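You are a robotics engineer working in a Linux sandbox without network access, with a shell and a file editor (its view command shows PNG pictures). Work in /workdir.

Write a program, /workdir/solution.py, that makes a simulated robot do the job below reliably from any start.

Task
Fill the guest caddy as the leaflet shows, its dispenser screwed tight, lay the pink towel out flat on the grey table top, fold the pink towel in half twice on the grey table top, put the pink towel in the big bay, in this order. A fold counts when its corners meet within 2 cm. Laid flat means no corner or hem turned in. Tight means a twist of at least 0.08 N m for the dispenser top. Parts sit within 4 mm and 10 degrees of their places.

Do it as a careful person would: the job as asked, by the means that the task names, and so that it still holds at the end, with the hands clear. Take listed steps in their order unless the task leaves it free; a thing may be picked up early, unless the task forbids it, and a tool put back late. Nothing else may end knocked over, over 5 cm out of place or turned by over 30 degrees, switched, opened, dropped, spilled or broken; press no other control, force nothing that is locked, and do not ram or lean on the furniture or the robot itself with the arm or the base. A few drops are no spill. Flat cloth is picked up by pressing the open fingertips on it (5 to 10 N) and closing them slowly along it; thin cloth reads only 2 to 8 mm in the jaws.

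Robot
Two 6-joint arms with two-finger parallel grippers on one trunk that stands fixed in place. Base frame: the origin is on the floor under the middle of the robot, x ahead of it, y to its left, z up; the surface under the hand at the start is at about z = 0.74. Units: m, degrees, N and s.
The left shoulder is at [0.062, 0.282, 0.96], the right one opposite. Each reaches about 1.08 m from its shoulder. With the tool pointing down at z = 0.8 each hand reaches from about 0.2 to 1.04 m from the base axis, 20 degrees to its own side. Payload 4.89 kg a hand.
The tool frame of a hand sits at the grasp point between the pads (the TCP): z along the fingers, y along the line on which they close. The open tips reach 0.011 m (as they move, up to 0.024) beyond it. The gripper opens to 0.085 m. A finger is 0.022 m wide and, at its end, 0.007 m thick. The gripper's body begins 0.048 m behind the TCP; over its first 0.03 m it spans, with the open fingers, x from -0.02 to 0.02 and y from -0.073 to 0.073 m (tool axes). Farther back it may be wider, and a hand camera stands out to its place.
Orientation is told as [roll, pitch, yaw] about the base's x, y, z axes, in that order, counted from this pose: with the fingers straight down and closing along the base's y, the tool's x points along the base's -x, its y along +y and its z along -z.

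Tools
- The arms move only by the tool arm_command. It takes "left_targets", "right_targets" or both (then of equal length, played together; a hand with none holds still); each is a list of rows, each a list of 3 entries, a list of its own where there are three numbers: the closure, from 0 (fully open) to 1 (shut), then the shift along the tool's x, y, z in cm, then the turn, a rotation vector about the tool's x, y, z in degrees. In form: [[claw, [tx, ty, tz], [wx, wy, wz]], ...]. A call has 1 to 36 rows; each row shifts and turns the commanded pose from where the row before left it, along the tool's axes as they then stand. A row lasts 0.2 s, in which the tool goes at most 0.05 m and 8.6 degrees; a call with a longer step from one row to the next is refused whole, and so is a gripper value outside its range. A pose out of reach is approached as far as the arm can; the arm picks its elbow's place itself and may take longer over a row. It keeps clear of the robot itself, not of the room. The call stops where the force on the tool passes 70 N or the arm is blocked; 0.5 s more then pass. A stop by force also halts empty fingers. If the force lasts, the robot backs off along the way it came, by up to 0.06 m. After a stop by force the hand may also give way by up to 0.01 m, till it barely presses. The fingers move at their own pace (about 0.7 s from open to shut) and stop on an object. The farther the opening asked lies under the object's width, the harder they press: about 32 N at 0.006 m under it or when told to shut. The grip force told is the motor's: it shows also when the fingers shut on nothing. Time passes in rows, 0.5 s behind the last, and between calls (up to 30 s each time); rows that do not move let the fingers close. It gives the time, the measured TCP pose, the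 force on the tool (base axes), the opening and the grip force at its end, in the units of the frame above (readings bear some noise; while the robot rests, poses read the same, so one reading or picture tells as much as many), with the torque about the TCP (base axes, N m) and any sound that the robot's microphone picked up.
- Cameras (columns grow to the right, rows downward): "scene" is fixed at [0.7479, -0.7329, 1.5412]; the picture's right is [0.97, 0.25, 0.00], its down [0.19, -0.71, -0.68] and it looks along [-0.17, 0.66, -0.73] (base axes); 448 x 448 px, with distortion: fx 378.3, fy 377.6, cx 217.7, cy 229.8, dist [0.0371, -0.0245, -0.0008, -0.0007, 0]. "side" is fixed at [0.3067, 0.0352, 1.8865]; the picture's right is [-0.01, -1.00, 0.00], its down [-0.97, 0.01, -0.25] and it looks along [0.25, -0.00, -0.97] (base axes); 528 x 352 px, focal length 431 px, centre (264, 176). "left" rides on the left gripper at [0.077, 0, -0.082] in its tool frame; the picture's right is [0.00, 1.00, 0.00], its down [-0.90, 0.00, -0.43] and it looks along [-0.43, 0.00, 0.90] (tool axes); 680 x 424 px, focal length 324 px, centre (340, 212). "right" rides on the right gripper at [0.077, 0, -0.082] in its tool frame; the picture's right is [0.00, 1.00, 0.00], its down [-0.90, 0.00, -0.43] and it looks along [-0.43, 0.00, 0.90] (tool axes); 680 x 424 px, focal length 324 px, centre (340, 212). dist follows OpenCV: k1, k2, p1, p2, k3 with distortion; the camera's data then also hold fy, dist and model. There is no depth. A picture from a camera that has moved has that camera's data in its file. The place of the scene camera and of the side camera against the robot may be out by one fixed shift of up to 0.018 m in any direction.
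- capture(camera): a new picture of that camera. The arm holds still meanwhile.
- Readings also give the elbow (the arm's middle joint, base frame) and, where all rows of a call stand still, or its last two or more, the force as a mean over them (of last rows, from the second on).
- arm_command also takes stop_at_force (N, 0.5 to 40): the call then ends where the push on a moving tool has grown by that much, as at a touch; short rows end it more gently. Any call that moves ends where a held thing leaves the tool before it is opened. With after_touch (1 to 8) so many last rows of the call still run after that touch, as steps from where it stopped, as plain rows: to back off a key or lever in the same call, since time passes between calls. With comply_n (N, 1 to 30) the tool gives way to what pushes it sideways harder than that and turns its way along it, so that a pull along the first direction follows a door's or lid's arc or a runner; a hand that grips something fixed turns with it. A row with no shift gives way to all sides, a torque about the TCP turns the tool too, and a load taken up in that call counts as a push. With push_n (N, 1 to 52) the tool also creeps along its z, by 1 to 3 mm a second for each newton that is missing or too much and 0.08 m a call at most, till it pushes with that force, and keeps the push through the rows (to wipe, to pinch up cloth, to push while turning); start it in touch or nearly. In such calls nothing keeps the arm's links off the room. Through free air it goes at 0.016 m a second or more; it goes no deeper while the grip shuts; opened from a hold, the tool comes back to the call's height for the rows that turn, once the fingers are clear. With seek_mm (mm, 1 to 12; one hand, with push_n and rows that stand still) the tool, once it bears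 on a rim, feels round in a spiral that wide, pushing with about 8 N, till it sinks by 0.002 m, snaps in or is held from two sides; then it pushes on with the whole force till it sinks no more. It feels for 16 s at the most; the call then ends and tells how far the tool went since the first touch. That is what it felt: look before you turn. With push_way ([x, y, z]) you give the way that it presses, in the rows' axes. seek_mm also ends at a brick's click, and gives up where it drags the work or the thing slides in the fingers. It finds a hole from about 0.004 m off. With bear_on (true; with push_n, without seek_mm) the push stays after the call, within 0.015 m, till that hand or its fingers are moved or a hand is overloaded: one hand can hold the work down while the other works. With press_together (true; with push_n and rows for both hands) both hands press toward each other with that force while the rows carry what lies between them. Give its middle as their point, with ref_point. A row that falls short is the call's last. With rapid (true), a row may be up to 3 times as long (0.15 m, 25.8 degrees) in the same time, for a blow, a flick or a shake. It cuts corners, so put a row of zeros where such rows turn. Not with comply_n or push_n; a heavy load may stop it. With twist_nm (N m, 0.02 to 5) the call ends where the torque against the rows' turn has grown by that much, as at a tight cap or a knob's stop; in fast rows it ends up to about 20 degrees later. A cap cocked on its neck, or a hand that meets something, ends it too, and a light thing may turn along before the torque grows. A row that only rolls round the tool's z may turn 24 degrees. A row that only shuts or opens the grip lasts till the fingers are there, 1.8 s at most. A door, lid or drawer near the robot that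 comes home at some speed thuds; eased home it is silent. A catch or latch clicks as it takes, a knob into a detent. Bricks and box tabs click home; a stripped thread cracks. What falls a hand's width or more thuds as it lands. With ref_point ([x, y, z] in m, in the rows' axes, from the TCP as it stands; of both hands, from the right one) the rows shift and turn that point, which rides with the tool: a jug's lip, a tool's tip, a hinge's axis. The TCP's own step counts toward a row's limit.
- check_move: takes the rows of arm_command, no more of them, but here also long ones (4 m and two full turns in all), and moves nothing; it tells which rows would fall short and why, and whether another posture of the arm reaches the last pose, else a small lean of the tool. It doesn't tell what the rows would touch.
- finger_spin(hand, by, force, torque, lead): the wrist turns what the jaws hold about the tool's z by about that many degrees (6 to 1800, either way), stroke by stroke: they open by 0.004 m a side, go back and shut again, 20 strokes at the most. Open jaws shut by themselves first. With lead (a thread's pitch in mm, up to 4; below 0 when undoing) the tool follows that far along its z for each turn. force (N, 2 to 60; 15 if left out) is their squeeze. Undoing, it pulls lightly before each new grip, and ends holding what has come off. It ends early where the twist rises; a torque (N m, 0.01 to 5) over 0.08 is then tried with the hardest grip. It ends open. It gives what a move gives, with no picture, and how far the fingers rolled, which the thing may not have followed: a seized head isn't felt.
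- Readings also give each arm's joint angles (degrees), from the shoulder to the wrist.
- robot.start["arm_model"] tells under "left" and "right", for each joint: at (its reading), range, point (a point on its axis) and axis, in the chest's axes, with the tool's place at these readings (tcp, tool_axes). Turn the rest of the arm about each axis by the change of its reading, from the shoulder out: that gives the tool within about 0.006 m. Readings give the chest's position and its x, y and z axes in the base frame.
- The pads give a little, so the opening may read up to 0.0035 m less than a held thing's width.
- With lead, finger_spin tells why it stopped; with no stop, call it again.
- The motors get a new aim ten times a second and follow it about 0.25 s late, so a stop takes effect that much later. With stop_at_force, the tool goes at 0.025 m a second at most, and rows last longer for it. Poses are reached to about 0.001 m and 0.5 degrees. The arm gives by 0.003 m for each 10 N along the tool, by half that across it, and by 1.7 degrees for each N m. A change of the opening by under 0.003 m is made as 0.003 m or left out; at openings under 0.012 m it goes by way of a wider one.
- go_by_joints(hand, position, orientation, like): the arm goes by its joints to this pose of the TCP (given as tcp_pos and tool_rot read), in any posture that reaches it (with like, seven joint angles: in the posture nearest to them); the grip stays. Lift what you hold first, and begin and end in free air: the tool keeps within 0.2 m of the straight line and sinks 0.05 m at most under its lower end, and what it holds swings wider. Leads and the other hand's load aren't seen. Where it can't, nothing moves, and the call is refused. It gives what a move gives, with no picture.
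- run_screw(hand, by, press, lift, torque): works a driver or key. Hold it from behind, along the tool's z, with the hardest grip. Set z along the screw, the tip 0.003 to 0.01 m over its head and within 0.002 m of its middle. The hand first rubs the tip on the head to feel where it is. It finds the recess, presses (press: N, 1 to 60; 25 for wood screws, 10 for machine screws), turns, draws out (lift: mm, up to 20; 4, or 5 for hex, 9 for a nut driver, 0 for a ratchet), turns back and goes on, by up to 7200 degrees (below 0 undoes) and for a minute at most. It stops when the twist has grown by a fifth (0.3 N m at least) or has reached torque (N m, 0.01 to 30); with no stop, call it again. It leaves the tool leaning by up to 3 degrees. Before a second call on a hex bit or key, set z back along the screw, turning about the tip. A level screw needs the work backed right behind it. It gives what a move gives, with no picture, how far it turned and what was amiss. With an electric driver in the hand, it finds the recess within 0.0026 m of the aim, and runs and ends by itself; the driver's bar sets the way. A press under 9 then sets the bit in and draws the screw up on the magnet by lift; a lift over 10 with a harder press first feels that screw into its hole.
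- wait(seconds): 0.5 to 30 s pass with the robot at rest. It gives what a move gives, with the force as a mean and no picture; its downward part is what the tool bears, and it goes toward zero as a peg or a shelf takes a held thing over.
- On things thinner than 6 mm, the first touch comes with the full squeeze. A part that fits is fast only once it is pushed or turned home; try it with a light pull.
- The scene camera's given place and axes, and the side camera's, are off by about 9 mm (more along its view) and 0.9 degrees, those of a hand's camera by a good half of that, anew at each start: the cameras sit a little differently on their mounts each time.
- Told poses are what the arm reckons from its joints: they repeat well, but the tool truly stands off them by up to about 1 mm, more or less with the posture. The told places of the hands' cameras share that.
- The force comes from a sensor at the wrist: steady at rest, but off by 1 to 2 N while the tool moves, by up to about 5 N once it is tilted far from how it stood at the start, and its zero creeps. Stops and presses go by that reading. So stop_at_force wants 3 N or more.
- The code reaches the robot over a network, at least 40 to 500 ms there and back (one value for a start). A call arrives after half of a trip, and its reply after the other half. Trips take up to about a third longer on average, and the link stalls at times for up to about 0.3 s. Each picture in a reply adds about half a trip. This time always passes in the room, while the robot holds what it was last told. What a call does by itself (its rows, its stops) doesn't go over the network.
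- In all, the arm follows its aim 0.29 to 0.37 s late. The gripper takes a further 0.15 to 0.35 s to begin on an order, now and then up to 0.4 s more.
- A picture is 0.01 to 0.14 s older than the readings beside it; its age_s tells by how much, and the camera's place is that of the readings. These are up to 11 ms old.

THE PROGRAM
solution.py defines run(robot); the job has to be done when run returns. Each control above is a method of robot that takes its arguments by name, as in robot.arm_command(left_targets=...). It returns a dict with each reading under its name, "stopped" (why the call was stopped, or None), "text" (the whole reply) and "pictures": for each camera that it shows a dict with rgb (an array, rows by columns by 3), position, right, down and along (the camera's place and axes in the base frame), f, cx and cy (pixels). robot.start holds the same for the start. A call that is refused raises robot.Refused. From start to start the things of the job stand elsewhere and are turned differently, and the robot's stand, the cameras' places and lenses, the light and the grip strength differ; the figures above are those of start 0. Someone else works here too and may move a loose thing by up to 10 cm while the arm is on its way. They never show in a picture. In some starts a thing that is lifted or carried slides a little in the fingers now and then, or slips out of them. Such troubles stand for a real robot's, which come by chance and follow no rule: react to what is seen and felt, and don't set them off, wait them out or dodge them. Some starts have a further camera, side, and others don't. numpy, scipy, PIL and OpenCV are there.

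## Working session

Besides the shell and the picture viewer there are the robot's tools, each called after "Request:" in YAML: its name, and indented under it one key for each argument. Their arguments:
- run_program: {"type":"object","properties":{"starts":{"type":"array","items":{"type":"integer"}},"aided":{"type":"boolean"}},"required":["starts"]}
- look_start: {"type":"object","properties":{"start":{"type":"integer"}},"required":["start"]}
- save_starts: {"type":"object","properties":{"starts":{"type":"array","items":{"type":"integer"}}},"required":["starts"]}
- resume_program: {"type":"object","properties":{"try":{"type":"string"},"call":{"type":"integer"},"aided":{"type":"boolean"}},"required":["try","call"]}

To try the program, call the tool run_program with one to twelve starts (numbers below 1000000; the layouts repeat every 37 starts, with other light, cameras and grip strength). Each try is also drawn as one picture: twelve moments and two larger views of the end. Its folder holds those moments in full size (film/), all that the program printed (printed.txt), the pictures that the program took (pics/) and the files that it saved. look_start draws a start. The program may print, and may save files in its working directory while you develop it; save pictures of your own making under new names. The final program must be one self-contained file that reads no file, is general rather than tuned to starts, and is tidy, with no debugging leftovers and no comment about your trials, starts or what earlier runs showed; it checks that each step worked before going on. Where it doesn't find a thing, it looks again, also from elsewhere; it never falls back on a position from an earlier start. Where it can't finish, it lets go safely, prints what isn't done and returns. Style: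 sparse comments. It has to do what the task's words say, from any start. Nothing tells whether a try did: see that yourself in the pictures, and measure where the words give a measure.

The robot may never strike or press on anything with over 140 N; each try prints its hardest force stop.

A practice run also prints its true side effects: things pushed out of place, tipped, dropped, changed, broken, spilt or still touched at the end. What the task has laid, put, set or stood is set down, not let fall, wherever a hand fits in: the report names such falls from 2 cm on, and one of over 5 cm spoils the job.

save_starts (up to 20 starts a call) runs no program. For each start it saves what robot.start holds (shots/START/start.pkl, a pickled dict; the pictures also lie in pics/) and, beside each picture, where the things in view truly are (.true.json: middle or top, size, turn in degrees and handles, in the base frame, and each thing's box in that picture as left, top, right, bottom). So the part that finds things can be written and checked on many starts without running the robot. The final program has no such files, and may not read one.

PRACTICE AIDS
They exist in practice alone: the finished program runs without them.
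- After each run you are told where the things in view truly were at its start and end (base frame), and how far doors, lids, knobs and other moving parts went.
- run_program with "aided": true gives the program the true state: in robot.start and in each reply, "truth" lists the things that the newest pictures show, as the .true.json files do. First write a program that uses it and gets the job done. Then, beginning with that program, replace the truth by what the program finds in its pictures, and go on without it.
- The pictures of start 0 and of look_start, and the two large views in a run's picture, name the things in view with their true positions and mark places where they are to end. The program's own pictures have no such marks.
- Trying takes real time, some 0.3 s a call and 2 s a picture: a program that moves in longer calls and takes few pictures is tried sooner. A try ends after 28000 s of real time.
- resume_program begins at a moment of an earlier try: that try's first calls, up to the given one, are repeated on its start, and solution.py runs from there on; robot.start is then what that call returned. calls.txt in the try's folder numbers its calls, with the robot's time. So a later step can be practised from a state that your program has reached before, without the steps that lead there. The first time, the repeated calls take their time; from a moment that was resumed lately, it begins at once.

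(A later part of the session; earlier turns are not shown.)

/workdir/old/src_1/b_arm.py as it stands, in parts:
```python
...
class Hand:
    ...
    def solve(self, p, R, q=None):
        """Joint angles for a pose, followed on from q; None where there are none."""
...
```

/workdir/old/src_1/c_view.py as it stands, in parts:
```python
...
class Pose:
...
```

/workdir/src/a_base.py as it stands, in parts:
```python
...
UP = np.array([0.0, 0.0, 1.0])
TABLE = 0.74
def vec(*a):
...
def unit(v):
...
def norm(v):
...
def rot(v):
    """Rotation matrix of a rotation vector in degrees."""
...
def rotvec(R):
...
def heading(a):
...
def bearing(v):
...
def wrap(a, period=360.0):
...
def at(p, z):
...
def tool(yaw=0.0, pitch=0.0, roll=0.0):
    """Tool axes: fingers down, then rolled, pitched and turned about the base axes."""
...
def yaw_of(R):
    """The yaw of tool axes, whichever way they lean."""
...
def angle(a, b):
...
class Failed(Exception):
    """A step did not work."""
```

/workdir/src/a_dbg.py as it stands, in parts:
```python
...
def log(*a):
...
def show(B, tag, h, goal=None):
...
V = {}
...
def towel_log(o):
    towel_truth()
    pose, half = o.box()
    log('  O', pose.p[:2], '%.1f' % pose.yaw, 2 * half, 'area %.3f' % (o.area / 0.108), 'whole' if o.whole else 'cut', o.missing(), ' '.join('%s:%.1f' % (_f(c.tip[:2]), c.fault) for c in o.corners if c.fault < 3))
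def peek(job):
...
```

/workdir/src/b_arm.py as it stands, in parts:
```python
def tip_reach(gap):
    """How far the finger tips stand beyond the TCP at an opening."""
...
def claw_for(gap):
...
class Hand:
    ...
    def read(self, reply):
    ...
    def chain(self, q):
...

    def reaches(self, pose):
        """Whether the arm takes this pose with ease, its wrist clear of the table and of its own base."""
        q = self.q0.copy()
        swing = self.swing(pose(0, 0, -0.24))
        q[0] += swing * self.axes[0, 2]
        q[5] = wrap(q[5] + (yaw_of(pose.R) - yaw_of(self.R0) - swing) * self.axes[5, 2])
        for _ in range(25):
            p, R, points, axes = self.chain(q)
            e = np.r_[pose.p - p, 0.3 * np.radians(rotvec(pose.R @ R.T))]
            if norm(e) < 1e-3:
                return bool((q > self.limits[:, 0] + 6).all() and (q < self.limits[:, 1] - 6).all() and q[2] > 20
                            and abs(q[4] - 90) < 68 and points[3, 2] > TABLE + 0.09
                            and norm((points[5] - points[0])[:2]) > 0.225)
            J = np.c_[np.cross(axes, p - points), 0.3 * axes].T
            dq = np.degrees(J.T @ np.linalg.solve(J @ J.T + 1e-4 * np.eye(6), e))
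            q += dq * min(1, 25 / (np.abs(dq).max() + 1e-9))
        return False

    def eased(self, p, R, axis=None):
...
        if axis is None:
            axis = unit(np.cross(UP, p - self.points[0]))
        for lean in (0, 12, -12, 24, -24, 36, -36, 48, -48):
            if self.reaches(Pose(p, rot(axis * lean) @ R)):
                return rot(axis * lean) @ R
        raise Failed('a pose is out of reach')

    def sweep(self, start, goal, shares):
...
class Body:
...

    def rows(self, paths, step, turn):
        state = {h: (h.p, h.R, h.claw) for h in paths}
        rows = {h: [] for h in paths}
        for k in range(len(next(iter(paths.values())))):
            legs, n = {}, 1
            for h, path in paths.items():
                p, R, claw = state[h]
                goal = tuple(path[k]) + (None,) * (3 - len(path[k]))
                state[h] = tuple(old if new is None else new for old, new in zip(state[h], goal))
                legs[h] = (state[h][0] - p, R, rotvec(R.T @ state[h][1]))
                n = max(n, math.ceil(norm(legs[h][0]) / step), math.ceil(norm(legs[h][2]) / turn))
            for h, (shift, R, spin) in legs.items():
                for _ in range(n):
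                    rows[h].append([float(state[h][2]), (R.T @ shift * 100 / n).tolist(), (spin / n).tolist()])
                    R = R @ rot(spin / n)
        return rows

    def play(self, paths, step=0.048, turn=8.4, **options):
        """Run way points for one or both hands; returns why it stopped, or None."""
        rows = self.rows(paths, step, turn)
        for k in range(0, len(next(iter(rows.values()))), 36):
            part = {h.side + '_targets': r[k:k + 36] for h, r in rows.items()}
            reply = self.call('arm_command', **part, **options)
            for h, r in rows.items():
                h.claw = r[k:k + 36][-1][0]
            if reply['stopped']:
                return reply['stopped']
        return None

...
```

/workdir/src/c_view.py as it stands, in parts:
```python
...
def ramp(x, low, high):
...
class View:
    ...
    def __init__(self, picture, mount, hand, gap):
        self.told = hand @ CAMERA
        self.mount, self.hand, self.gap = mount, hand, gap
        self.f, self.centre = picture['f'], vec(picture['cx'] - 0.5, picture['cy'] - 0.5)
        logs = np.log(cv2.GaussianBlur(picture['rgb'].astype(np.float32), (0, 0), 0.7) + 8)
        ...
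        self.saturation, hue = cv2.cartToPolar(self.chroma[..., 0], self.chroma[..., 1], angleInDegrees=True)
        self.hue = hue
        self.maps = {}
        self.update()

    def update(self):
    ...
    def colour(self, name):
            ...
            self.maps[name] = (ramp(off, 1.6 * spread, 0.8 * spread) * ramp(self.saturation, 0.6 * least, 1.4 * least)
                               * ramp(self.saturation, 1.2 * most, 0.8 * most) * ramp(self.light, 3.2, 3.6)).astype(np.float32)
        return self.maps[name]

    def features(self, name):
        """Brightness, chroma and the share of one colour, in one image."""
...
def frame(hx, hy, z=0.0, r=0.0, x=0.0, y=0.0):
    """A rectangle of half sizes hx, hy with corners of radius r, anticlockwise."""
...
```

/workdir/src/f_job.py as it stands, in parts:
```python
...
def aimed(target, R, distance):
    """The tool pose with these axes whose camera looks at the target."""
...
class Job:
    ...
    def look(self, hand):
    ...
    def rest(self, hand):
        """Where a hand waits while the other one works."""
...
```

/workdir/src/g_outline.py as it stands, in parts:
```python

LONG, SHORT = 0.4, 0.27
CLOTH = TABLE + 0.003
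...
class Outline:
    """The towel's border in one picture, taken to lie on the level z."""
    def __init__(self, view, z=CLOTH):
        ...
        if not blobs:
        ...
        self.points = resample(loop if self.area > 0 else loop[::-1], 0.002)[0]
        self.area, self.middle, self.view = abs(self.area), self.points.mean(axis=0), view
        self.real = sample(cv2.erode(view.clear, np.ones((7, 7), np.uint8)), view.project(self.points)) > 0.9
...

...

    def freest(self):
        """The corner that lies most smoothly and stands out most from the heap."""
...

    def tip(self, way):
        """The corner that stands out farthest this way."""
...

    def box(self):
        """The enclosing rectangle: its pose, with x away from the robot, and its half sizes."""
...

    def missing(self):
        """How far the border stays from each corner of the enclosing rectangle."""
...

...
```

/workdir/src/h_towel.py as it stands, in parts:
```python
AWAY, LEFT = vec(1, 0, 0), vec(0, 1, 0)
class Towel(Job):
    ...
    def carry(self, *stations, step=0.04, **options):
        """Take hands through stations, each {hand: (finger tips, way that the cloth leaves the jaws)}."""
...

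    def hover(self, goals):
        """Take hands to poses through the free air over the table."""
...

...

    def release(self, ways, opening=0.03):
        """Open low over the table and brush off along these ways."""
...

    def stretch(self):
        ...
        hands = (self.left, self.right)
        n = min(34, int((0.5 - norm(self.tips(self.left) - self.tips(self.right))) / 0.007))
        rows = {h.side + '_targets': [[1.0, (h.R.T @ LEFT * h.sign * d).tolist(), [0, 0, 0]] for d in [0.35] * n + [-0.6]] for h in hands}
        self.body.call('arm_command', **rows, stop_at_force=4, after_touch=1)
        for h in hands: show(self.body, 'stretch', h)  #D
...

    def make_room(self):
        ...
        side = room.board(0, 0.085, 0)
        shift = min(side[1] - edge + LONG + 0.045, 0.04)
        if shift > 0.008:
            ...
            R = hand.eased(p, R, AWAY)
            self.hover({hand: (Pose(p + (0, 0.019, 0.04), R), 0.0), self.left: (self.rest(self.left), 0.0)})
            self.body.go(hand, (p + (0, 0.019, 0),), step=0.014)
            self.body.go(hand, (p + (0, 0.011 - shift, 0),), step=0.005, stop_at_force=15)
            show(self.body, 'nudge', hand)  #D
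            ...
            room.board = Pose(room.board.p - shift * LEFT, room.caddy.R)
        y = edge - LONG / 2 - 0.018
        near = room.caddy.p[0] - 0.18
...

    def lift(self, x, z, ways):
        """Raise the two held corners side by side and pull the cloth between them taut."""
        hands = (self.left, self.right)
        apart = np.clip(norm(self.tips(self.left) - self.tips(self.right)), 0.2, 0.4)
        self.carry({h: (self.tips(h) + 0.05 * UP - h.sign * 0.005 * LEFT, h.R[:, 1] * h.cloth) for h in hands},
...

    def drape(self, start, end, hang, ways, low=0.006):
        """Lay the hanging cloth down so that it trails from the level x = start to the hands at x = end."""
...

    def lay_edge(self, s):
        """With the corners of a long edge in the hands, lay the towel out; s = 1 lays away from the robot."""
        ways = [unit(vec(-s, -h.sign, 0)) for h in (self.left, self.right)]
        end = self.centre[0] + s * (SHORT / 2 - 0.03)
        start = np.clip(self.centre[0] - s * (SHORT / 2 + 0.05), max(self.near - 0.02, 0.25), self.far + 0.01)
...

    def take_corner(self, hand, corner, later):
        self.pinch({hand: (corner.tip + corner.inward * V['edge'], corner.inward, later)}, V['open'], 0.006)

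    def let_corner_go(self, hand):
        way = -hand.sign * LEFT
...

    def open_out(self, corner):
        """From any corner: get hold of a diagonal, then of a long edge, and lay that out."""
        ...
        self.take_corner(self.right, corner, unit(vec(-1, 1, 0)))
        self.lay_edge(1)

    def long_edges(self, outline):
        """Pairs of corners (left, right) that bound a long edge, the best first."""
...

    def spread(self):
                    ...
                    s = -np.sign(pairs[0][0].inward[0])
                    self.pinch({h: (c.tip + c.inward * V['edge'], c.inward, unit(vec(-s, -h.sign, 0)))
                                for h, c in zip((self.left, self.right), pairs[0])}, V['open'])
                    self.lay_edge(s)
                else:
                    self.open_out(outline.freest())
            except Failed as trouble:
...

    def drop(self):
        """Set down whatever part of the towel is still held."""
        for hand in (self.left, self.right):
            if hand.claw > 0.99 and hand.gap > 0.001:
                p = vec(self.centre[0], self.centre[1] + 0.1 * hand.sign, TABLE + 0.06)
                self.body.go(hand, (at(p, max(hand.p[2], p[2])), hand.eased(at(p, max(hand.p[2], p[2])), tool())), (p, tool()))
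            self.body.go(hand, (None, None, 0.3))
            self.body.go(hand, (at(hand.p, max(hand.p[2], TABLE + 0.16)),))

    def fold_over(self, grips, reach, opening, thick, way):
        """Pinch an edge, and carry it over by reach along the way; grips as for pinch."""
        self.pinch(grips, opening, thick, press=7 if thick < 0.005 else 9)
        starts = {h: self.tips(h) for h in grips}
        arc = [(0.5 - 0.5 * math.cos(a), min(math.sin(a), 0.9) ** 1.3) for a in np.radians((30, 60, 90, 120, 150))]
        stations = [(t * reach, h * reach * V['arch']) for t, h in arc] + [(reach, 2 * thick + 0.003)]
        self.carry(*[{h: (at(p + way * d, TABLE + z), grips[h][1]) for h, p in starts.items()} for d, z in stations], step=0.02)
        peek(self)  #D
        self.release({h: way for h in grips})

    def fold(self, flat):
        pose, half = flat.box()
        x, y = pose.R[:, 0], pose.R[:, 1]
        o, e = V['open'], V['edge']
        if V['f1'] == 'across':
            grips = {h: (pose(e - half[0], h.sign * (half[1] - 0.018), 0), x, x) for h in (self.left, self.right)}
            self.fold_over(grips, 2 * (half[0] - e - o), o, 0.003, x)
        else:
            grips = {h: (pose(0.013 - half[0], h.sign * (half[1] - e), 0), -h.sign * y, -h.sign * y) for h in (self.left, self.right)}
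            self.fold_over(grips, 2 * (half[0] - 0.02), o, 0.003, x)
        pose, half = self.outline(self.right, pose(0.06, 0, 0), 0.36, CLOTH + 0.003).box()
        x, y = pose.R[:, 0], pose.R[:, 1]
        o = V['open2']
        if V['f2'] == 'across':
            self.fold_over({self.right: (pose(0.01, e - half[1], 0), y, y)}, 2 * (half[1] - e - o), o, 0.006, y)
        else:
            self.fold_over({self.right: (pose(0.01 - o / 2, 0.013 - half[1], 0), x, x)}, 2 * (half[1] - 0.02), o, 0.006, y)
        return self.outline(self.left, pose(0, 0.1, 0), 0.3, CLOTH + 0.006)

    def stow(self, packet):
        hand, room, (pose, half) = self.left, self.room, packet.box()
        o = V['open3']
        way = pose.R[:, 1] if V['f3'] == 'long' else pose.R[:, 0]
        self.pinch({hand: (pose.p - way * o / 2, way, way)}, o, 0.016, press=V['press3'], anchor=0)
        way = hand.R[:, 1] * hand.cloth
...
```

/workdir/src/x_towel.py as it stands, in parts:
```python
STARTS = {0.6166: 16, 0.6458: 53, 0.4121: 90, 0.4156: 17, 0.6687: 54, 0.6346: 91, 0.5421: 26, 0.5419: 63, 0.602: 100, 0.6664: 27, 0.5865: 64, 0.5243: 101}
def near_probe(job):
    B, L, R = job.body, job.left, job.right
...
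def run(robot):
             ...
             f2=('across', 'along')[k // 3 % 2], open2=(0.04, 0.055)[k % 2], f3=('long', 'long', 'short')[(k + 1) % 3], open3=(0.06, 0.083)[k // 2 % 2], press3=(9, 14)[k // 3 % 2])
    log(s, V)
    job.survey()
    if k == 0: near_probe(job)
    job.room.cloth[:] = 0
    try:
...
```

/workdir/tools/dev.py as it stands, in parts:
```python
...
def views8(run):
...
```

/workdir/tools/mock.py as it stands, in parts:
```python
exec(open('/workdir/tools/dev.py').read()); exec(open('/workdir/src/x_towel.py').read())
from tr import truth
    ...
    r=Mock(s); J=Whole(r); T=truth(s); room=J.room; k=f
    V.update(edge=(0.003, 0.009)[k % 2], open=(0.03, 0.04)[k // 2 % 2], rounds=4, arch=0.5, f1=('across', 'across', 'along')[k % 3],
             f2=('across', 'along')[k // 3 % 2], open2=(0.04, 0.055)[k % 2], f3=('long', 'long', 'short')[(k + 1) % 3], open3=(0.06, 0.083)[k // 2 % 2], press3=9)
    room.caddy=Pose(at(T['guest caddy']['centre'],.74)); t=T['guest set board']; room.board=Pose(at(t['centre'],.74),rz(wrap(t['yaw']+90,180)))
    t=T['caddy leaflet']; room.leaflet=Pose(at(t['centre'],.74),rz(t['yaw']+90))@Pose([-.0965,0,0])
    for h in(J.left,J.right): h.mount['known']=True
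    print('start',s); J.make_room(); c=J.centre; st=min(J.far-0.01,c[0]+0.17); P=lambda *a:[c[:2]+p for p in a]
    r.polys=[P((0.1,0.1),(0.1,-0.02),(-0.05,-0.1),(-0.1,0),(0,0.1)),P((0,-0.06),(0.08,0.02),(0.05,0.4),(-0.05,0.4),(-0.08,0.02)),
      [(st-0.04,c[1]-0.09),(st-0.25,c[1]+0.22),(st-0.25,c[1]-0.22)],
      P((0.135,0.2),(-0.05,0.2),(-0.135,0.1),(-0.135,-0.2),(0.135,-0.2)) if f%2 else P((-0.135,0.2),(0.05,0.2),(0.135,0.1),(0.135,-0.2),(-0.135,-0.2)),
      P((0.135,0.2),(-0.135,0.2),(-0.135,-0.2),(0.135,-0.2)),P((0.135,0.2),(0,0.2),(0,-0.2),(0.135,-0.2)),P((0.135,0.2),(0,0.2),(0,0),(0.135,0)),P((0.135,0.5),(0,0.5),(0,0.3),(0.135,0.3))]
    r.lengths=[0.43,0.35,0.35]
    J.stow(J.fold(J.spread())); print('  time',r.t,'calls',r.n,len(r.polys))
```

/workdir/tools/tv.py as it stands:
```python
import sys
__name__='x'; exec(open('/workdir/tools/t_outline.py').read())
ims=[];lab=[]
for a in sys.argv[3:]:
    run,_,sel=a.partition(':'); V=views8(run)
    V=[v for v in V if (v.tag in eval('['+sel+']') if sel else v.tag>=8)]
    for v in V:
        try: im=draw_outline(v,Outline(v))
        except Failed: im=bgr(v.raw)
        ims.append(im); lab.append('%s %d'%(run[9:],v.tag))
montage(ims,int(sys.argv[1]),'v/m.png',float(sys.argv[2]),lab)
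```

View /workdir/v/m.png

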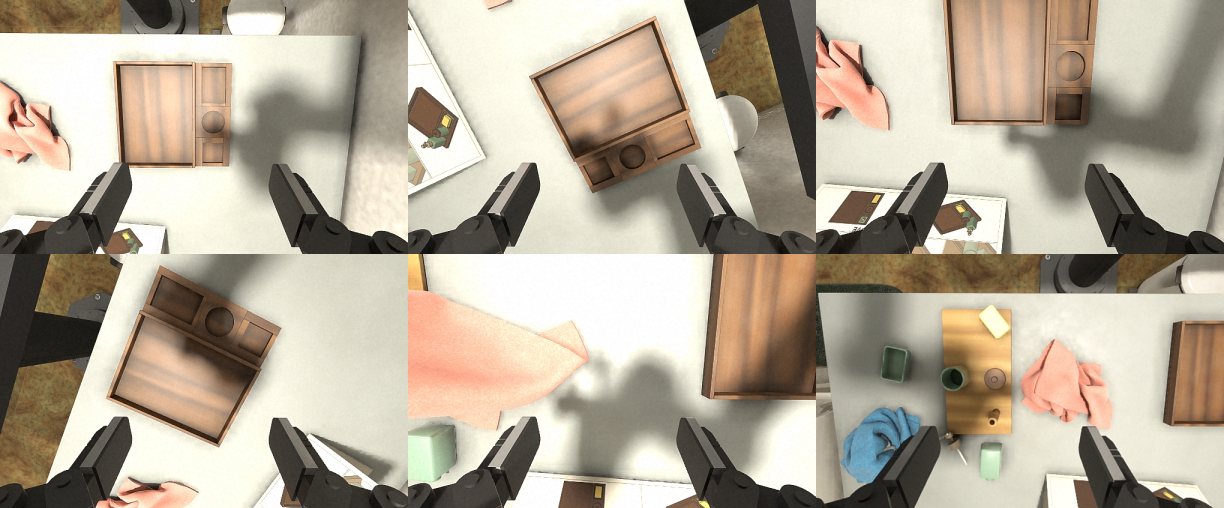

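```bash
cd /workdir; python - <<'E'
p='src/c_view.py'; s=open(p).read()
s=s.replace("""        self.hue = hue
""","""        self.hue, self.burnt = hue, logs[..., 0] > math.log(254)
""")
s=s.replace("""ramp(self.light, 3.2, 3.6)).astype(np.float32)
""","""ramp(self.light, 3.2, 3.6)).astype(np.float32)
            if name == 'pink':
                self.maps[name][self.burnt & (self.chroma[..., 0] > 0.035) & (np.abs(self.chroma[..., 1] + 0.095) < 0.075)] = 1
""")
open(p,'w').write(s)

p='src/b_arm.py'; s=open(p).read()
a=s.index("    def reaches"); b=s.index("    def eased")
s=s[:a]+'''    def solve(self, pose):
        """The joint angles and the joints' places for a pose, or None."""
        q = self.q0.copy()
        swing = self.swing(pose(0, 0, -0.24))
        q[0] += swing * self.axes[0, 2]
        q[5] = wrap(q[5] + (yaw_of(pose.R) - yaw_of(self.R0) - swing) * self.axes[5, 2])
        for _ in range(25):
            p, R, points, axes = self.chain(q)
            e = np.r_[pose.p - p, 0.3 * np.radians(rotvec(pose.R @ R.T))]
            if norm(e) < 1e-3:
                return q, points
            J = np.c_[np.cross(axes, p - points), 0.3 * axes].T
            dq = np.degrees(J.T @ np.linalg.solve(J @ J.T + 1e-4 * np.eye(6), e))
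            q += dq * min(1, 25 / (np.abs(dq).max() + 1e-9))
        return None

    def reaches(self, pose):
        """Whether the arm takes this pose with ease, its wrist clear of the table and of the trunk."""
        solved = self.solve(pose)
        if not solved or pose.p[0] < 0.22:
            return False
        q, points = solved
        return bool((q > self.limits[:, 0] + 6).all() and (q < self.limits[:, 1] - 6).all() and q[2] > 20
                    and abs(q[4] - 90) < 68 and points[3, 2] > TABLE + 0.09 and norm((points[5] - points[0])[:2]) > 0.225)

    def balls(self, pose):
        """Balls (x, y, z, radius) that cover the hand, the wrist and the forearm at a pose."""
        balls = [(*pose(p), r) for *p, r in ((0, 0, -0.24, 0.06), (0, 0, -0.16, 0.05), (0, -0.035, -0.075, 0.04), (0, 0.035, -0.075, 0.04),
                                             (0.075, 0, -0.087, 0.035), (0, 0, -0.01, 0.035))]
        solved = self.solve(pose)
        if solved:
            elbow, first, second = solved[1][2:5]
            balls += [(*p, 0.06) for p in (second, first, 0.75 * first + 0.25 * elbow, 0.5 * (first + elbow))]
        return np.array(balls)

'''+s[b:]
s=s.replace('''    def rows(self, paths, step, turn):''','''    def apart(self, poses):
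        """The free distance between the arms; a hand without a pose stands where it is."""
        a, b = (h.balls(poses.get(h, h.pose)) for h in (self.left, self.right))
        return (np.linalg.norm(a[:, None, :3] - b[:, :3], axis=2) - a[:, 3:] - b[:, 3]).min()

    def rows(self, paths, step, turn):''')
s=s.replace('''        rows = self.rows(paths, step, turn)
        for k''','''        rows = self.rows(paths, step, turn)
        poses = {h: h.pose for h in paths}
        least = min(0.015, self.apart(poses) - 0.005)
        for k, row in enumerate(zip(*rows.values())):
            poses = {h: q @ Pose(vec(*r[1]) / 100, rot(r[2])) for (h, q), r in zip(poses.items(), row)}
            if (len(rows[next(iter(rows))]) - k) % 2 and self.apart(poses) < least:
                raise Failed('the arms would meet')
        for k''')
open(p,'w').write(s)

p='src/g_outline.py'; s=open(p).read()
s=s.replace("LONG, SHORT = 0.4, 0.27","LONG, SHORT = 0.412, 0.27")
s=s.replace("self.area, self.middle, self.view = abs(self.area), self.points.mean(axis=0), view","self.area, self.middle = abs(self.area), self.points.mean(axis=0)")
a=s.index("    def freest"); b=s.index("    def tip(")
s=s[:a]+'''    def handiest(self, way):
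        """A clean corner that stands out from the heap, if possible this way."""
        return min(self.corners or [self.tip(way)],
                   key=lambda c: c.fault + angle(c.inward, self.middle - c.tip) / 45 - (c.tip - self.middle) @ way / 0.08)

'''+s[b:]
a=s.index("    def missing")
s=s[:a]+'''    def four(self):
        """The corners nearest to those of the rectangle: far left, near left, near right, far right."""
        pose, half = self.box()
        return [self.tip(pose.R @ unit(np.sign(p))) for p in frame(*half)]

    def is_flat(self):
        corners = self.four()
        tips = np.array([c.tip for c in corners])
        sides = np.linalg.norm(tips - np.roll(tips, -1, axis=0), axis=1) / (SHORT, LONG, SHORT, LONG)
        return (self.whole and (np.abs(sides - 1) < 0.055).all() and max(c.fault for c in corners) < 2.2
                and self.area > 0.96 * LONG * SHORT)
'''
open(p,'w').write(s)
p='src/a_dbg.py'; s=open(p).read()
s=s.replace("o.missing(), ","'FLAT' if o.is_flat() else '', ").replace("o.area / 0.108","o.area / LONG / SHORT")
open(p,'w').write(s)

p='src/h_towel.py'; s=open(p).read()
a=s.index("    def hover"); b=s.index("    def release")
s=s[:a]+'''    def holds(self, hand):
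        return hand.claw > 0.99 and hand.gap > 0.001

    def hover(self, goals):
        """Take hands to poses through the free air over the table; an idle hand makes way."""
        for h in (self.left, self.right):
            if h not in goals and not self.holds(h) and norm(h.p - self.rest(h).p) > 0.02:
                goals[h] = (self.rest(h), 0.0)
        paths = {}
        for h, (goal, claw) in goals.items():
            level = max(min(h.p[2], goal.p[2]), TABLE + (0.14 if norm((goal.p - h.p)[:2]) > 0.06 else 0))
            way = h.sweep(h.pose, goal, (0, 0.5, 1))
            paths[h] = [(at(q.p, max(q.p[2], level)), q.R, claw) for q in way] + [(goal.p, goal.R)]
        stop = self.body.play(paths) if paths else None
        if stop:
            raise Failed(f'the arm stopped on its way ({stop})')

    def outline(self, hand, target, distance, z=CLOTH):
        """Look down on the towel; the target appears just above the fingers."""
        pose = aimed(at(target, TABLE) + 0.15 * distance * AWAY, tool(0, 16), distance)
        self.hover({hand: (Pose(pose.p, hand.eased(pose.p, pose.R)), 0.0)})
        self.seen = self.look(hand)
        outline = Outline(self.seen, z)
        towel_log(outline)  #D
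        return outline

    def pinch(self, grips, opening, thick=0.003, press=7, anchor=0.0):
        """Pinch up the cloth; grips are {hand: (place of the outer finger, inward, later inward)}."""
        starts = {}
        for h, (outer, inward, later) in grips.items():
            h.cloth = 1 if abs(wrap(bearing(later) - 90 + 5 * h.sign)) < 90 else -1
            tips = at(outer + inward * opening / 2, TABLE + thick + 0.006)
            R = h.eased(tips + 0.02 * UP, tool(bearing(inward * h.cloth) - 90), inward)
            starts[h] = Pose(tips - R[:, 2] * tip_reach(opening), R)
        claw = claw_for(opening)
        self.hover({h: (q + 0.04 * UP, claw) for h, q in starts.items()})
        stop = self.body.play({h: [(q.p,)] for h, q in starts.items()}, step=0.014)
        gaps = np.r_[[opening] * 4, np.linspace(opening, 0, round(opening / 0.0055) + 1)[1:], 0, 0]
        stop = stop or self.body.play({h: [(q(0, 0, tip_reach(opening) - tip_reach(g)) + grips[h][1] * anchor * (opening - max(g, thick)) / 2, None, claw_for(g))
                                           for g in gaps] for h, q in starts.items()}, push_n=press)
        for h in grips: show(self.body, 'pinch', h, starts[h].p)  #D
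        if not stop and min(h.gap for h in grips) > 0.002:
            return True
        self.release({h: 0 * UP for h in grips})
        return False

'''+s[b:]
s=s.replace("self.hover({hand: (Pose(p + (0, 0.019, 0.04), R), 0.0), self.left: (self.rest(self.left), 0.0)})","self.hover({hand: (Pose(p + (0, 0.019, 0.04), R), 0.0)})")
s=s.replace("step=0.005, stop_at_force=15)","step=0.005, stop_at_force=25)")
s=s.replace("y = edge - LONG / 2 - 0.018","y = edge - LONG / 2 - 0.016")
s=s.replace("side[1] - edge + LONG + 0.045, 0.04","side[1] - edge + LONG + 0.035, 0.04")
s=s.replace("""n = min(34, int((0.5 - norm(self.tips(self.left) - self.tips(self.right))) / 0.007))""","""n = min(34, int((0.49 - norm(self.tips(self.left) - self.tips(self.right))) / 0.007))""")
s=s.replace("[0.35] * n + [-0.6]","[0.35] * n + [-0.4]").replace("stop_at_force=4, after_touch=1","stop_at_force=3.5, after_touch=1")
s=s.replace("apart = np.clip(norm(self.tips(self.left) - self.tips(self.right)), 0.2, 0.4)","apart = np.clip(norm(self.tips(self.left) - self.tips(self.right)), 0.25, 0.4)")
a=s.index("    def take_corner"); b=s.index("    def let_corner_go")
s=s[:a]+'''    def take_corner(self, hand, find, later):
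        """Pinch the corner that find() shows; after a miss, look again and take more cloth."""
        for more in (0, 0.006, 0.014):
            corner = find()
            if self.pinch({hand: (corner.tip + corner.inward * (V['edge'] + more), corner.inward, later)}, V['open'] + more, 0.006):
                return
        raise Failed('a corner could not be pinched')

'''+s[b:]
a=s.index("    def open_out"); b=s.index("    def long_edges")
s=s[:a]+'''    def open_out(self, heap):
        """From any corner: get hold of a diagonal, then of a long edge, and lay that out."""
        hand, c, heaps = self.left, self.centre, [heap]
        start = min(self.far - 0.035, c[0] + 0.15)
        self.take_corner(hand, lambda: (heaps.pop() if heaps else self.outline(self.right, c, 0.44)).handiest(heading(55)), -LEFT)
        for _ in range(3):
            other, way = self.other(hand), -hand.sign * LEFT
            self.hover({})
            self.carry({hand: (self.tips(hand) + 0.12 * UP, hand.R[:, 1] * hand.cloth)},
                       *[{hand: (c + way * d + z * UP, way)} for d, z in ((0.14, 0.51), (0, 0.41), (-0.13, 0.29), (-0.25, 0.25))])
            self.take_corner(other, lambda: self.outline(other, c + 0.04 * way, 0.36).tip(way), -way)
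            length = self.lift(start, TABLE + 0.27, (-LEFT, LEFT))
            log('diagonal', length)  #D
            self.drape(start, start - 0.25, 0.22, (-LEFT, LEFT), 0.03)
            if length > 0.42:
                break
            self.let_corner_go(hand)
            hand = other
        else:
            raise Failed('no diagonal was found')
        self.let_corner_go(self.right)
        self.take_corner(self.right, lambda: self.outline(self.right, vec(start - 0.11, c[1] - 0.07, 0), 0.33).tip(heading(-18)), unit(vec(-1, 1, 0)))
        self.lay_edge(1)

'''+s[b:]
s=s.replace("""                    self.pinch({h: (c.tip + c.inward * V['edge'], c.inward, unit(vec(-s, -h.sign, 0)))
                                for h, c in zip((self.left, self.right), pairs[0])}, V['open'])
                    self.lay_edge(s)
                else:
                    self.open_out(outline.freest())""","""                    along = unit(pairs[0][0].tip - pairs[0][1].tip)
                    inward = s * np.cross(UP, along)
                    if self.pinch({h: (c.tip + inward * 0.009 - h.sign * along * 0.018, inward, -s * AWAY)
                                   for h, c in zip((self.left, self.right), pairs[0])}, V['open1']):
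                        self.lay_edge(s, [-s * AWAY] * 2)
                else:
                    self.open_out(outline)""")
s=s.replace("""    def lay_edge(self, s):""","""    def lay_edge(self, s, ways):""").replace("""        ways = [unit(vec(-s, -h.sign, 0)) for h in (self.left, self.right)]
""","").replace("        self.lay_edge(1)\n","        self.lay_edge(1, [heading(-135), heading(135)])\n")
s=s.replace("end = self.centre[0] + s * (SHORT / 2 - 0.03)","end = self.centre[0] + s * (SHORT / 2 - 0.025)")
a=s.index("    def drop"); b=s.index("    def stow")
s=s[:a]+'''    def drop(self):
        """Set down whatever part of the towel is still held."""
        held = [h for h in (self.left, self.right) if self.holds(h)]
        self.hover({})
        if held:
            places = {h: self.centre + 0.11 * h.sign * LEFT for h in held}
            self.carry(*[{h: (at(p, z), -h.sign * LEFT) for h, p in places.items()} for z in (max(self.tips(held[0])[2], TABLE + 0.1), TABLE + 0.03)])
            self.release({h: 0 * UP for h in held})

    def fold_over(self, grips, shifts, opening, thick, anchor=0.0):
        """Pinch an edge and carry it over by these shifts; grips as for pinch."""
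        if not self.pinch(grips, opening, thick, 7 if thick < 0.005 else 9, anchor):
            raise Failed('a pinch missed')
        peek(self)  #D
        starts = {h: self.tips(h) for h in grips}
        reach = np.mean([norm(s) for s in shifts.values()])
        arc = [(0.5 - 0.5 * math.cos(a), min(math.sin(a), 0.9) ** 1.3 * reach * V['arch']) for a in np.radians((30, 60, 90, 120, 150))]
        self.carry(*[{h: (at(p + shifts[h] * t, TABLE + 0.003 + z), grips[h][1]) for h, p in starts.items()} for t, z in arc + [(1, 2 * thick)]], step=0.02)
        peek(self)  #D
        self.release({h: unit(s) for h, s in shifts.items()})

    def fold(self, flat):
        far_left, near_left, near_right, far_right = (c.tip for c in flat.four())
        ends = {self.left: (near_left, far_left), self.right: (near_right, far_right)}
        y = unit(near_left - near_right)
        x = np.cross(y, UP)
        o, e = V['open1'], 0.009
        if V['f1'] == 'across':
            self.fold_over({h: (p + e * x - h.sign * 0.018 * y, x, x) for h, (p, _) in ends.items()},
                           {h: q - p - 2 * (e + o) * x for h, (p, q) in ends.items()}, o, 0.003)
        else:
            self.fold_over({h: (p + 0.013 * x - h.sign * e * y, -h.sign * y, -h.sign * y) for h, (p, _) in ends.items()},
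                           {h: q - p - 0.04 * x for h, (p, q) in ends.items()}, o, 0.003, 1.0)
        pose, half = self.outline(self.right, flat.middle + 0.06 * AWAY, 0.36, CLOTH + 0.003).box()
        x, y = pose.R[:, 0], pose.R[:, 1]
        o = V['open2']
        if V['f2'] == 'across':
            self.fold_over({self.right: (pose(0.01, e - half[1], 0), y, y)}, {self.right: 2 * (half[1] - e - o) * y}, o, 0.006)
        else:
            self.fold_over({self.right: (pose(0.01 - o / 2, 0.013 - half[1], 0), x, x)}, {self.right: 2 * (half[1] - 0.02) * y}, o, 0.006)
        return self.outline(self.left, pose(0, 0.1, 0), 0.3, CLOTH + 0.006)

'''+s[b:]
s=s.replace("""self.pinch({hand: (pose.p - way * o / 2, way, way)}, o, 0.016, press=V['press3'], anchor=0)""","""self.pinch({hand: (pose.p - way * o / 2, way, way)}, o, 0.016, press=V['press3'])""")
open(p,'w').write(s)

p='src/x_towel.py'; s=open(p).read()
a=s.index("def near_probe"); b=s.index("def run")
s=s[:a]+s[b:]
a=s.index("    V.update("); b=s.index("    log(s, V)")
s=s[:a]+"""    variant(k)
"""+s[b:]
s=s.replace("    if k == 0: near_probe(job)\n","")
s+='''def variant(k):
    e, o = ((0, 0.042), (0.009, 0.045), (0.014, 0.055), (0.005, 0.056))[k % 4]
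    V.update(edge=e, open=o, open1=(0.04, 0.052)[k // 3 % 2], rounds=4, arch=(0.45, 0.6)[k % 2], f1=('across', 'across', 'along')[k % 3],
             f2=('across', 'along')[k // 2 % 2], open2=(0.045, 0.06)[k // 6], f3=('long', 'long', 'short')[(k + 1) % 3], open3=(0.06, 0.083)[k % 2], press3=(9, 14)[k // 3 % 2])
'''
open(p,'w').write(s)
p='tools/mock.py'; s=open(p).read()
a=s.index("    V.update("); b=s.index("    room.caddy=")
s=s[:a]+"    variant(k)\n"+s[b:]
s=s.replace("0.135,0.2)","0.135,0.206)").replace("0.135,-0.2)","0.135,-0.206)").replace("st=min(J.far-0.01,c[0]+0.17)","st=min(J.far-0.035,c[0]+0.15)").replace("r.lengths=[0.43","r.lengths=[0.46")
open(p,'w').write(s)
E
time python tools/mock.py; python tools/tv.py 3 0.7 010_start54:11 010_start64:14 010_start16:13;  python - <<'E'
exec(open('/workdir/tools/dev.py').read())
for s in (16,53,90,17,54,91,26,63,100,27,64,101):
    v=views8(f'010_start{s}')[8]; c=Outline(v).handiest(heading(55)); print(s,np.linalg.norm((np.array(v.raw['truth']['pink towel']['own_corners'])-c.tip)[:,:2],axis=1).min().round(3),end='; ')
print([Outline(v).is_flat() for v in views8('010_start64')[11:]])
E
```

```text
start 9
towel: the arms would meet
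towel: the arms would meet
towel: the arms would meet
16 0.003; 53 0.002; 90 0.001; 17 0.001; 54 0.002; 91 0.001; 26 0.001; 63 0.001; 100 0.002; 27 0.0; 64 0.002; 101 0.001; [np.False_, np.False_, np.False_, np.True_, np.True_]Traceback (most recent call last):
  File "/workdir/tools/mock.py", line 49, in <module>
    J.stow(J.fold(J.spread())); print('  time',r.t,'calls',r.n,len(r.polys))
                  ~~~~~~~~^^
  File "/workdir/src/h_towel.py", line 213, in spread
    raise Failed('the towel could not be laid flat')
Failed: the towel could not be laid flat

real	0m2.177s
user	0m2.179s
sys	0m0.097s
```

View /workdir/v/m.png

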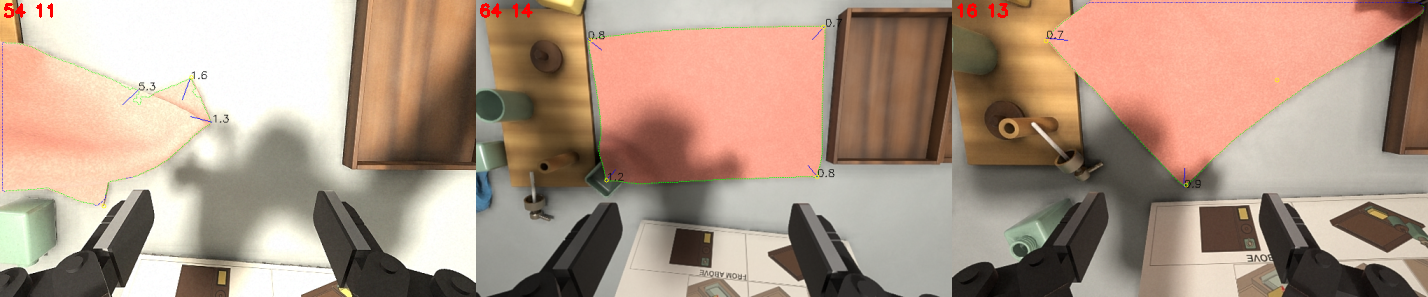

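```bash
cd /workdir; ls src tools runs | head -120; wc -l src/*.py; cat src/b_arm.py
```

```text
runs:
003_start1
004_start0
005_start0
006_start16
006_start17
006_start26
006_start27
007_start0
007_start1
007_start12
007_start13
007_start15
007_start17
007_start2
007_start25
007_start27
007_start28
007_start34
007_start4
008_start0
008_start1
008_start12
008_start15
008_start28
008_start34
010_start100
010_start101
010_start16
010_start17
010_start26
010_start27
010_start53
010_start54
010_start63
010_start64
010_start90
010_start91

src:
a_base.py
a_dbg.py
b_arm.py
c_view.py
d_models.py
d_search.py
e_room.py
f_job.py
g_outline.py
h_towel.py
i_run.py
x_probe.py
x_towel.py

tools:
build.sh
data.py
dev.py
mock.py
mont.py
pinches.py
t_caddy.py
t_dims.py
t_find.py
t_outline.py
t_p.py
t_parts.py
t_plan.py
t_pump.py
tr.py
tv.py
   96 src/a_base.py
   45 src/a_dbg.py
  164 src/b_arm.py
  277 src/c_view.py
   50 src/d_models.py
  140 src/d_search.py
  144 src/e_room.py
  320 src/f_job.py
   74 src/g_outline.py
  270 src/h_towel.py
    9 src/i_run.py
   18 src/x_probe.py
   18 src/x_towel.py
 1625 total


def tip_reach(gap):
    """How far the finger tips stand beyond the TCP at an opening."""
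    return float(np.interp(gap, [0, 0.021, 0.0425, 0.059, 0.072, 0.0852], [0.0244, 0.0246, 0.0227, 0.0193, 0.016, 0.0114]))


def claw_for(gap):
    return float(np.clip(1 - gap / 0.0852, 0, 1))


class Hand:
    """Latest readings and the kinematics of one arm."""

    def __init__(self, side, start):
        self.side = side
        self.sign = 1 if side == 'left' else -1
        self.claw, self.held, self.cloth = 0.0, None, 1
        self.mount = {'fix': Pose([0, 0, 0]), 'known': False}
        model = start['arm_model'][side]
        chest, axes = vec(*start['chest position']), np.array(start['chest axes']).T
        used = [k for k, a in enumerate(model['axis']) if norm(a) > 0.5]
        self.used = used
        self.q0 = np.array(model['at'])[used]
        self.limits = np.array(model['range'])[used]
        self.points = np.array(model['point'])[used] @ axes.T + chest
        self.axes = np.array([unit(axes @ model['axis'][k]) for k in used])
        self.read(start)
        self.p0, self.R0 = self.p, self.R

    def read(self, reply):
        s = self.side
        roll, pitch, yaw = reply[s + '_tool_rot']
        self.p, self.R = vec(*reply[s + '_tcp_pos']), tool(yaw, pitch, roll)
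        self.force = vec(*reply.get(s + '_mean force', reply[s + '_ft_force']))
        self.torque = vec(*reply[s + '_torque'])
        self.gap = reply[s + '_finger_gap']
        self.q = np.array(reply[s + '_joint angles'])[self.used]

    @property
    def pose(self):
        return Pose(self.p, self.R)

    def chain(self, q):
        R, t = np.eye(3), np.zeros(3)
        points, axes = [], []
        for a, c, dq in zip(self.axes, self.points, q - self.q0):
            points.append(R @ c + t)
            axes.append(R @ a)
            J = rot(a * dq)
            R, t = R @ J, R @ (c - J @ c) + t
        return R @ self.p0 + t, R @ self.R0, np.array(points), np.array(axes)

    def swing(self, p):
        return bearing(p - self.points[0]) - bearing(self.p0 - self.points[0])

    def solve(self, pose):
        """The joint angles and the joints' places for a pose, or None."""
        q = self.q0.copy()
        swing = self.swing(pose(0, 0, -0.24))
        q[0] += swing * self.axes[0, 2]
        q[5] = wrap(q[5] + (yaw_of(pose.R) - yaw_of(self.R0) - swing) * self.axes[5, 2])
        for _ in range(25):
            p, R, points, axes = self.chain(q)
            e = np.r_[pose.p - p, 0.3 * np.radians(rotvec(pose.R @ R.T))]
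            if norm(e) < 1e-3:
                return q, points
            J = np.c_[np.cross(axes, p - points), 0.3 * axes].T
            dq = np.degrees(J.T @ np.linalg.solve(J @ J.T + 1e-4 * np.eye(6), e))
            q += dq * min(1, 25 / (np.abs(dq).max() + 1e-9))
        return None

    def reaches(self, pose):
        """Whether the arm takes this pose with ease, its wrist clear of the table and of the trunk."""
        solved = self.solve(pose)
        if not solved or pose.p[0] < 0.22:
            return False
        q, points = solved
        return bool((q > self.limits[:, 0] + 6).all() and (q < self.limits[:, 1] - 6).all() and q[2] > 20
                    and abs(q[4] - 90) < 68 and points[3, 2] > TABLE + 0.09 and norm((points[5] - points[0])[:2]) > 0.225)

    def balls(self, pose):
        """Balls (x, y, z, radius) that cover the hand, the wrist and the forearm at a pose."""
        balls = [(*pose(p), r) for *p, r in ((0, 0, -0.24, 0.06), (0, 0, -0.16, 0.05), (0, -0.035, -0.075, 0.04), (0, 0.035, -0.075, 0.04),
                                             (0.075, 0, -0.087, 0.035), (0, 0, -0.01, 0.035))]
        solved = self.solve(pose)
        if solved:
            elbow, first, second = solved[1][2:5]
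            balls += [(*p, 0.06) for p in (second, first, 0.75 * first + 0.25 * elbow, 0.5 * (first + elbow))]
        return np.array(balls)

    def eased(self, p, R, axis=None):
        """These tool axes, leaned as little as the arm needs to reach p."""
        if axis is None:
            axis = unit(np.cross(UP, p - self.points[0]))
        for lean in (0, 12, -12, 24, -24, 36, -36, 48, -48):
            if self.reaches(Pose(p, rot(axis * lean) @ R)):
                return rot(axis * lean) @ R
        raise Failed('a pose is out of reach')

    def sweep(self, start, goal, shares):
        """Poses between two others, turning the way round that the wrist allows."""
        yaws = [wrap(yaw_of(q.R) - self.swing(q.p)) + self.swing(q.p) for q in (start, goal)]
        ends = [rz(-y) @ q.R for y, q in zip(yaws, (start, goal))]
        spin = rotvec(ends[1] @ ends[0].T)
        return [Pose(start.p + t * (goal.p - start.p), rz(yaws[0] + t * (yaws[1] - yaws[0])) @ rot(t * spin) @ ends[0]) for t in shares]


class Body:
    """Both arms: turns lists of way points (position, axes, claw) into rows."""

    def __init__(self, robot):
        self.robot = robot
        self.left, self.right = Hand('left', robot.start), Hand('right', robot.start)
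        self.reply = robot.start

    def call(self, name, **args):
        self.reply = getattr(self.robot, name)(**args)
        self.left.read(self.reply)
        self.right.read(self.reply)
        return self.reply

    def apart(self, poses):
        """The free distance between the arms; a hand without a pose stands where it is."""
        a, b = (h.balls(poses.get(h, h.pose)) for h in (self.left, self.right))
        return (np.linalg.norm(a[:, None, :3] - b[:, :3], axis=2) - a[:, 3:] - b[:, 3]).min()

    def rows(self, paths, step, turn):
        state = {h: (h.p, h.R, h.claw) for h in paths}
        rows = {h: [] for h in paths}
        for k in range(len(next(iter(paths.values())))):
            legs, n = {}, 1
            for h, path in paths.items():
                p, R, claw = state[h]
                goal = tuple(path[k]) + (None,) * (3 - len(path[k]))
                state[h] = tuple(old if new is None else new for old, new in zip(state[h], goal))
                legs[h] = (state[h][0] - p, R, rotvec(R.T @ state[h][1]))
                n = max(n, math.ceil(norm(legs[h][0]) / step), math.ceil(norm(legs[h][2]) / turn))
            for h, (shift, R, spin) in legs.items():
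                for _ in range(n):
                    rows[h].append([float(state[h][2]), (R.T @ shift * 100 / n).tolist(), (spin / n).tolist()])
                    R = R @ rot(spin / n)
        return rows

    def play(self, paths, step=0.048, turn=8.4, **options):
        """Run way points for one or both hands; returns why it stopped, or None."""
        rows = self.rows(paths, step, turn)
        poses = {h: h.pose for h in paths}
        least = min(0.015, self.apart(poses) - 0.005)
        for k, row in enumerate(zip(*rows.values())):
            poses = {h: q @ Pose(vec(*r[1]) / 100, rot(r[2])) for (h, q), r in zip(poses.items(), row)}
            if (len(rows[next(iter(rows))]) - k) % 2 and self.apart(poses) < least:
                raise Failed('the arms would meet')
        for k in range(0, len(next(iter(rows.values()))), 36):
            part = {h.side + '_targets': r[k:k + 36] for h, r in rows.items()}
            reply = self.call('arm_command', **part, **options)
            for h, r in rows.items():
                h.claw = r[k:k + 36][-1][0]
            if reply['stopped']:
                return reply['stopped']
        return None

    def go(self, hand, *path, **options):
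        return self.play({hand: path}, **options)
```

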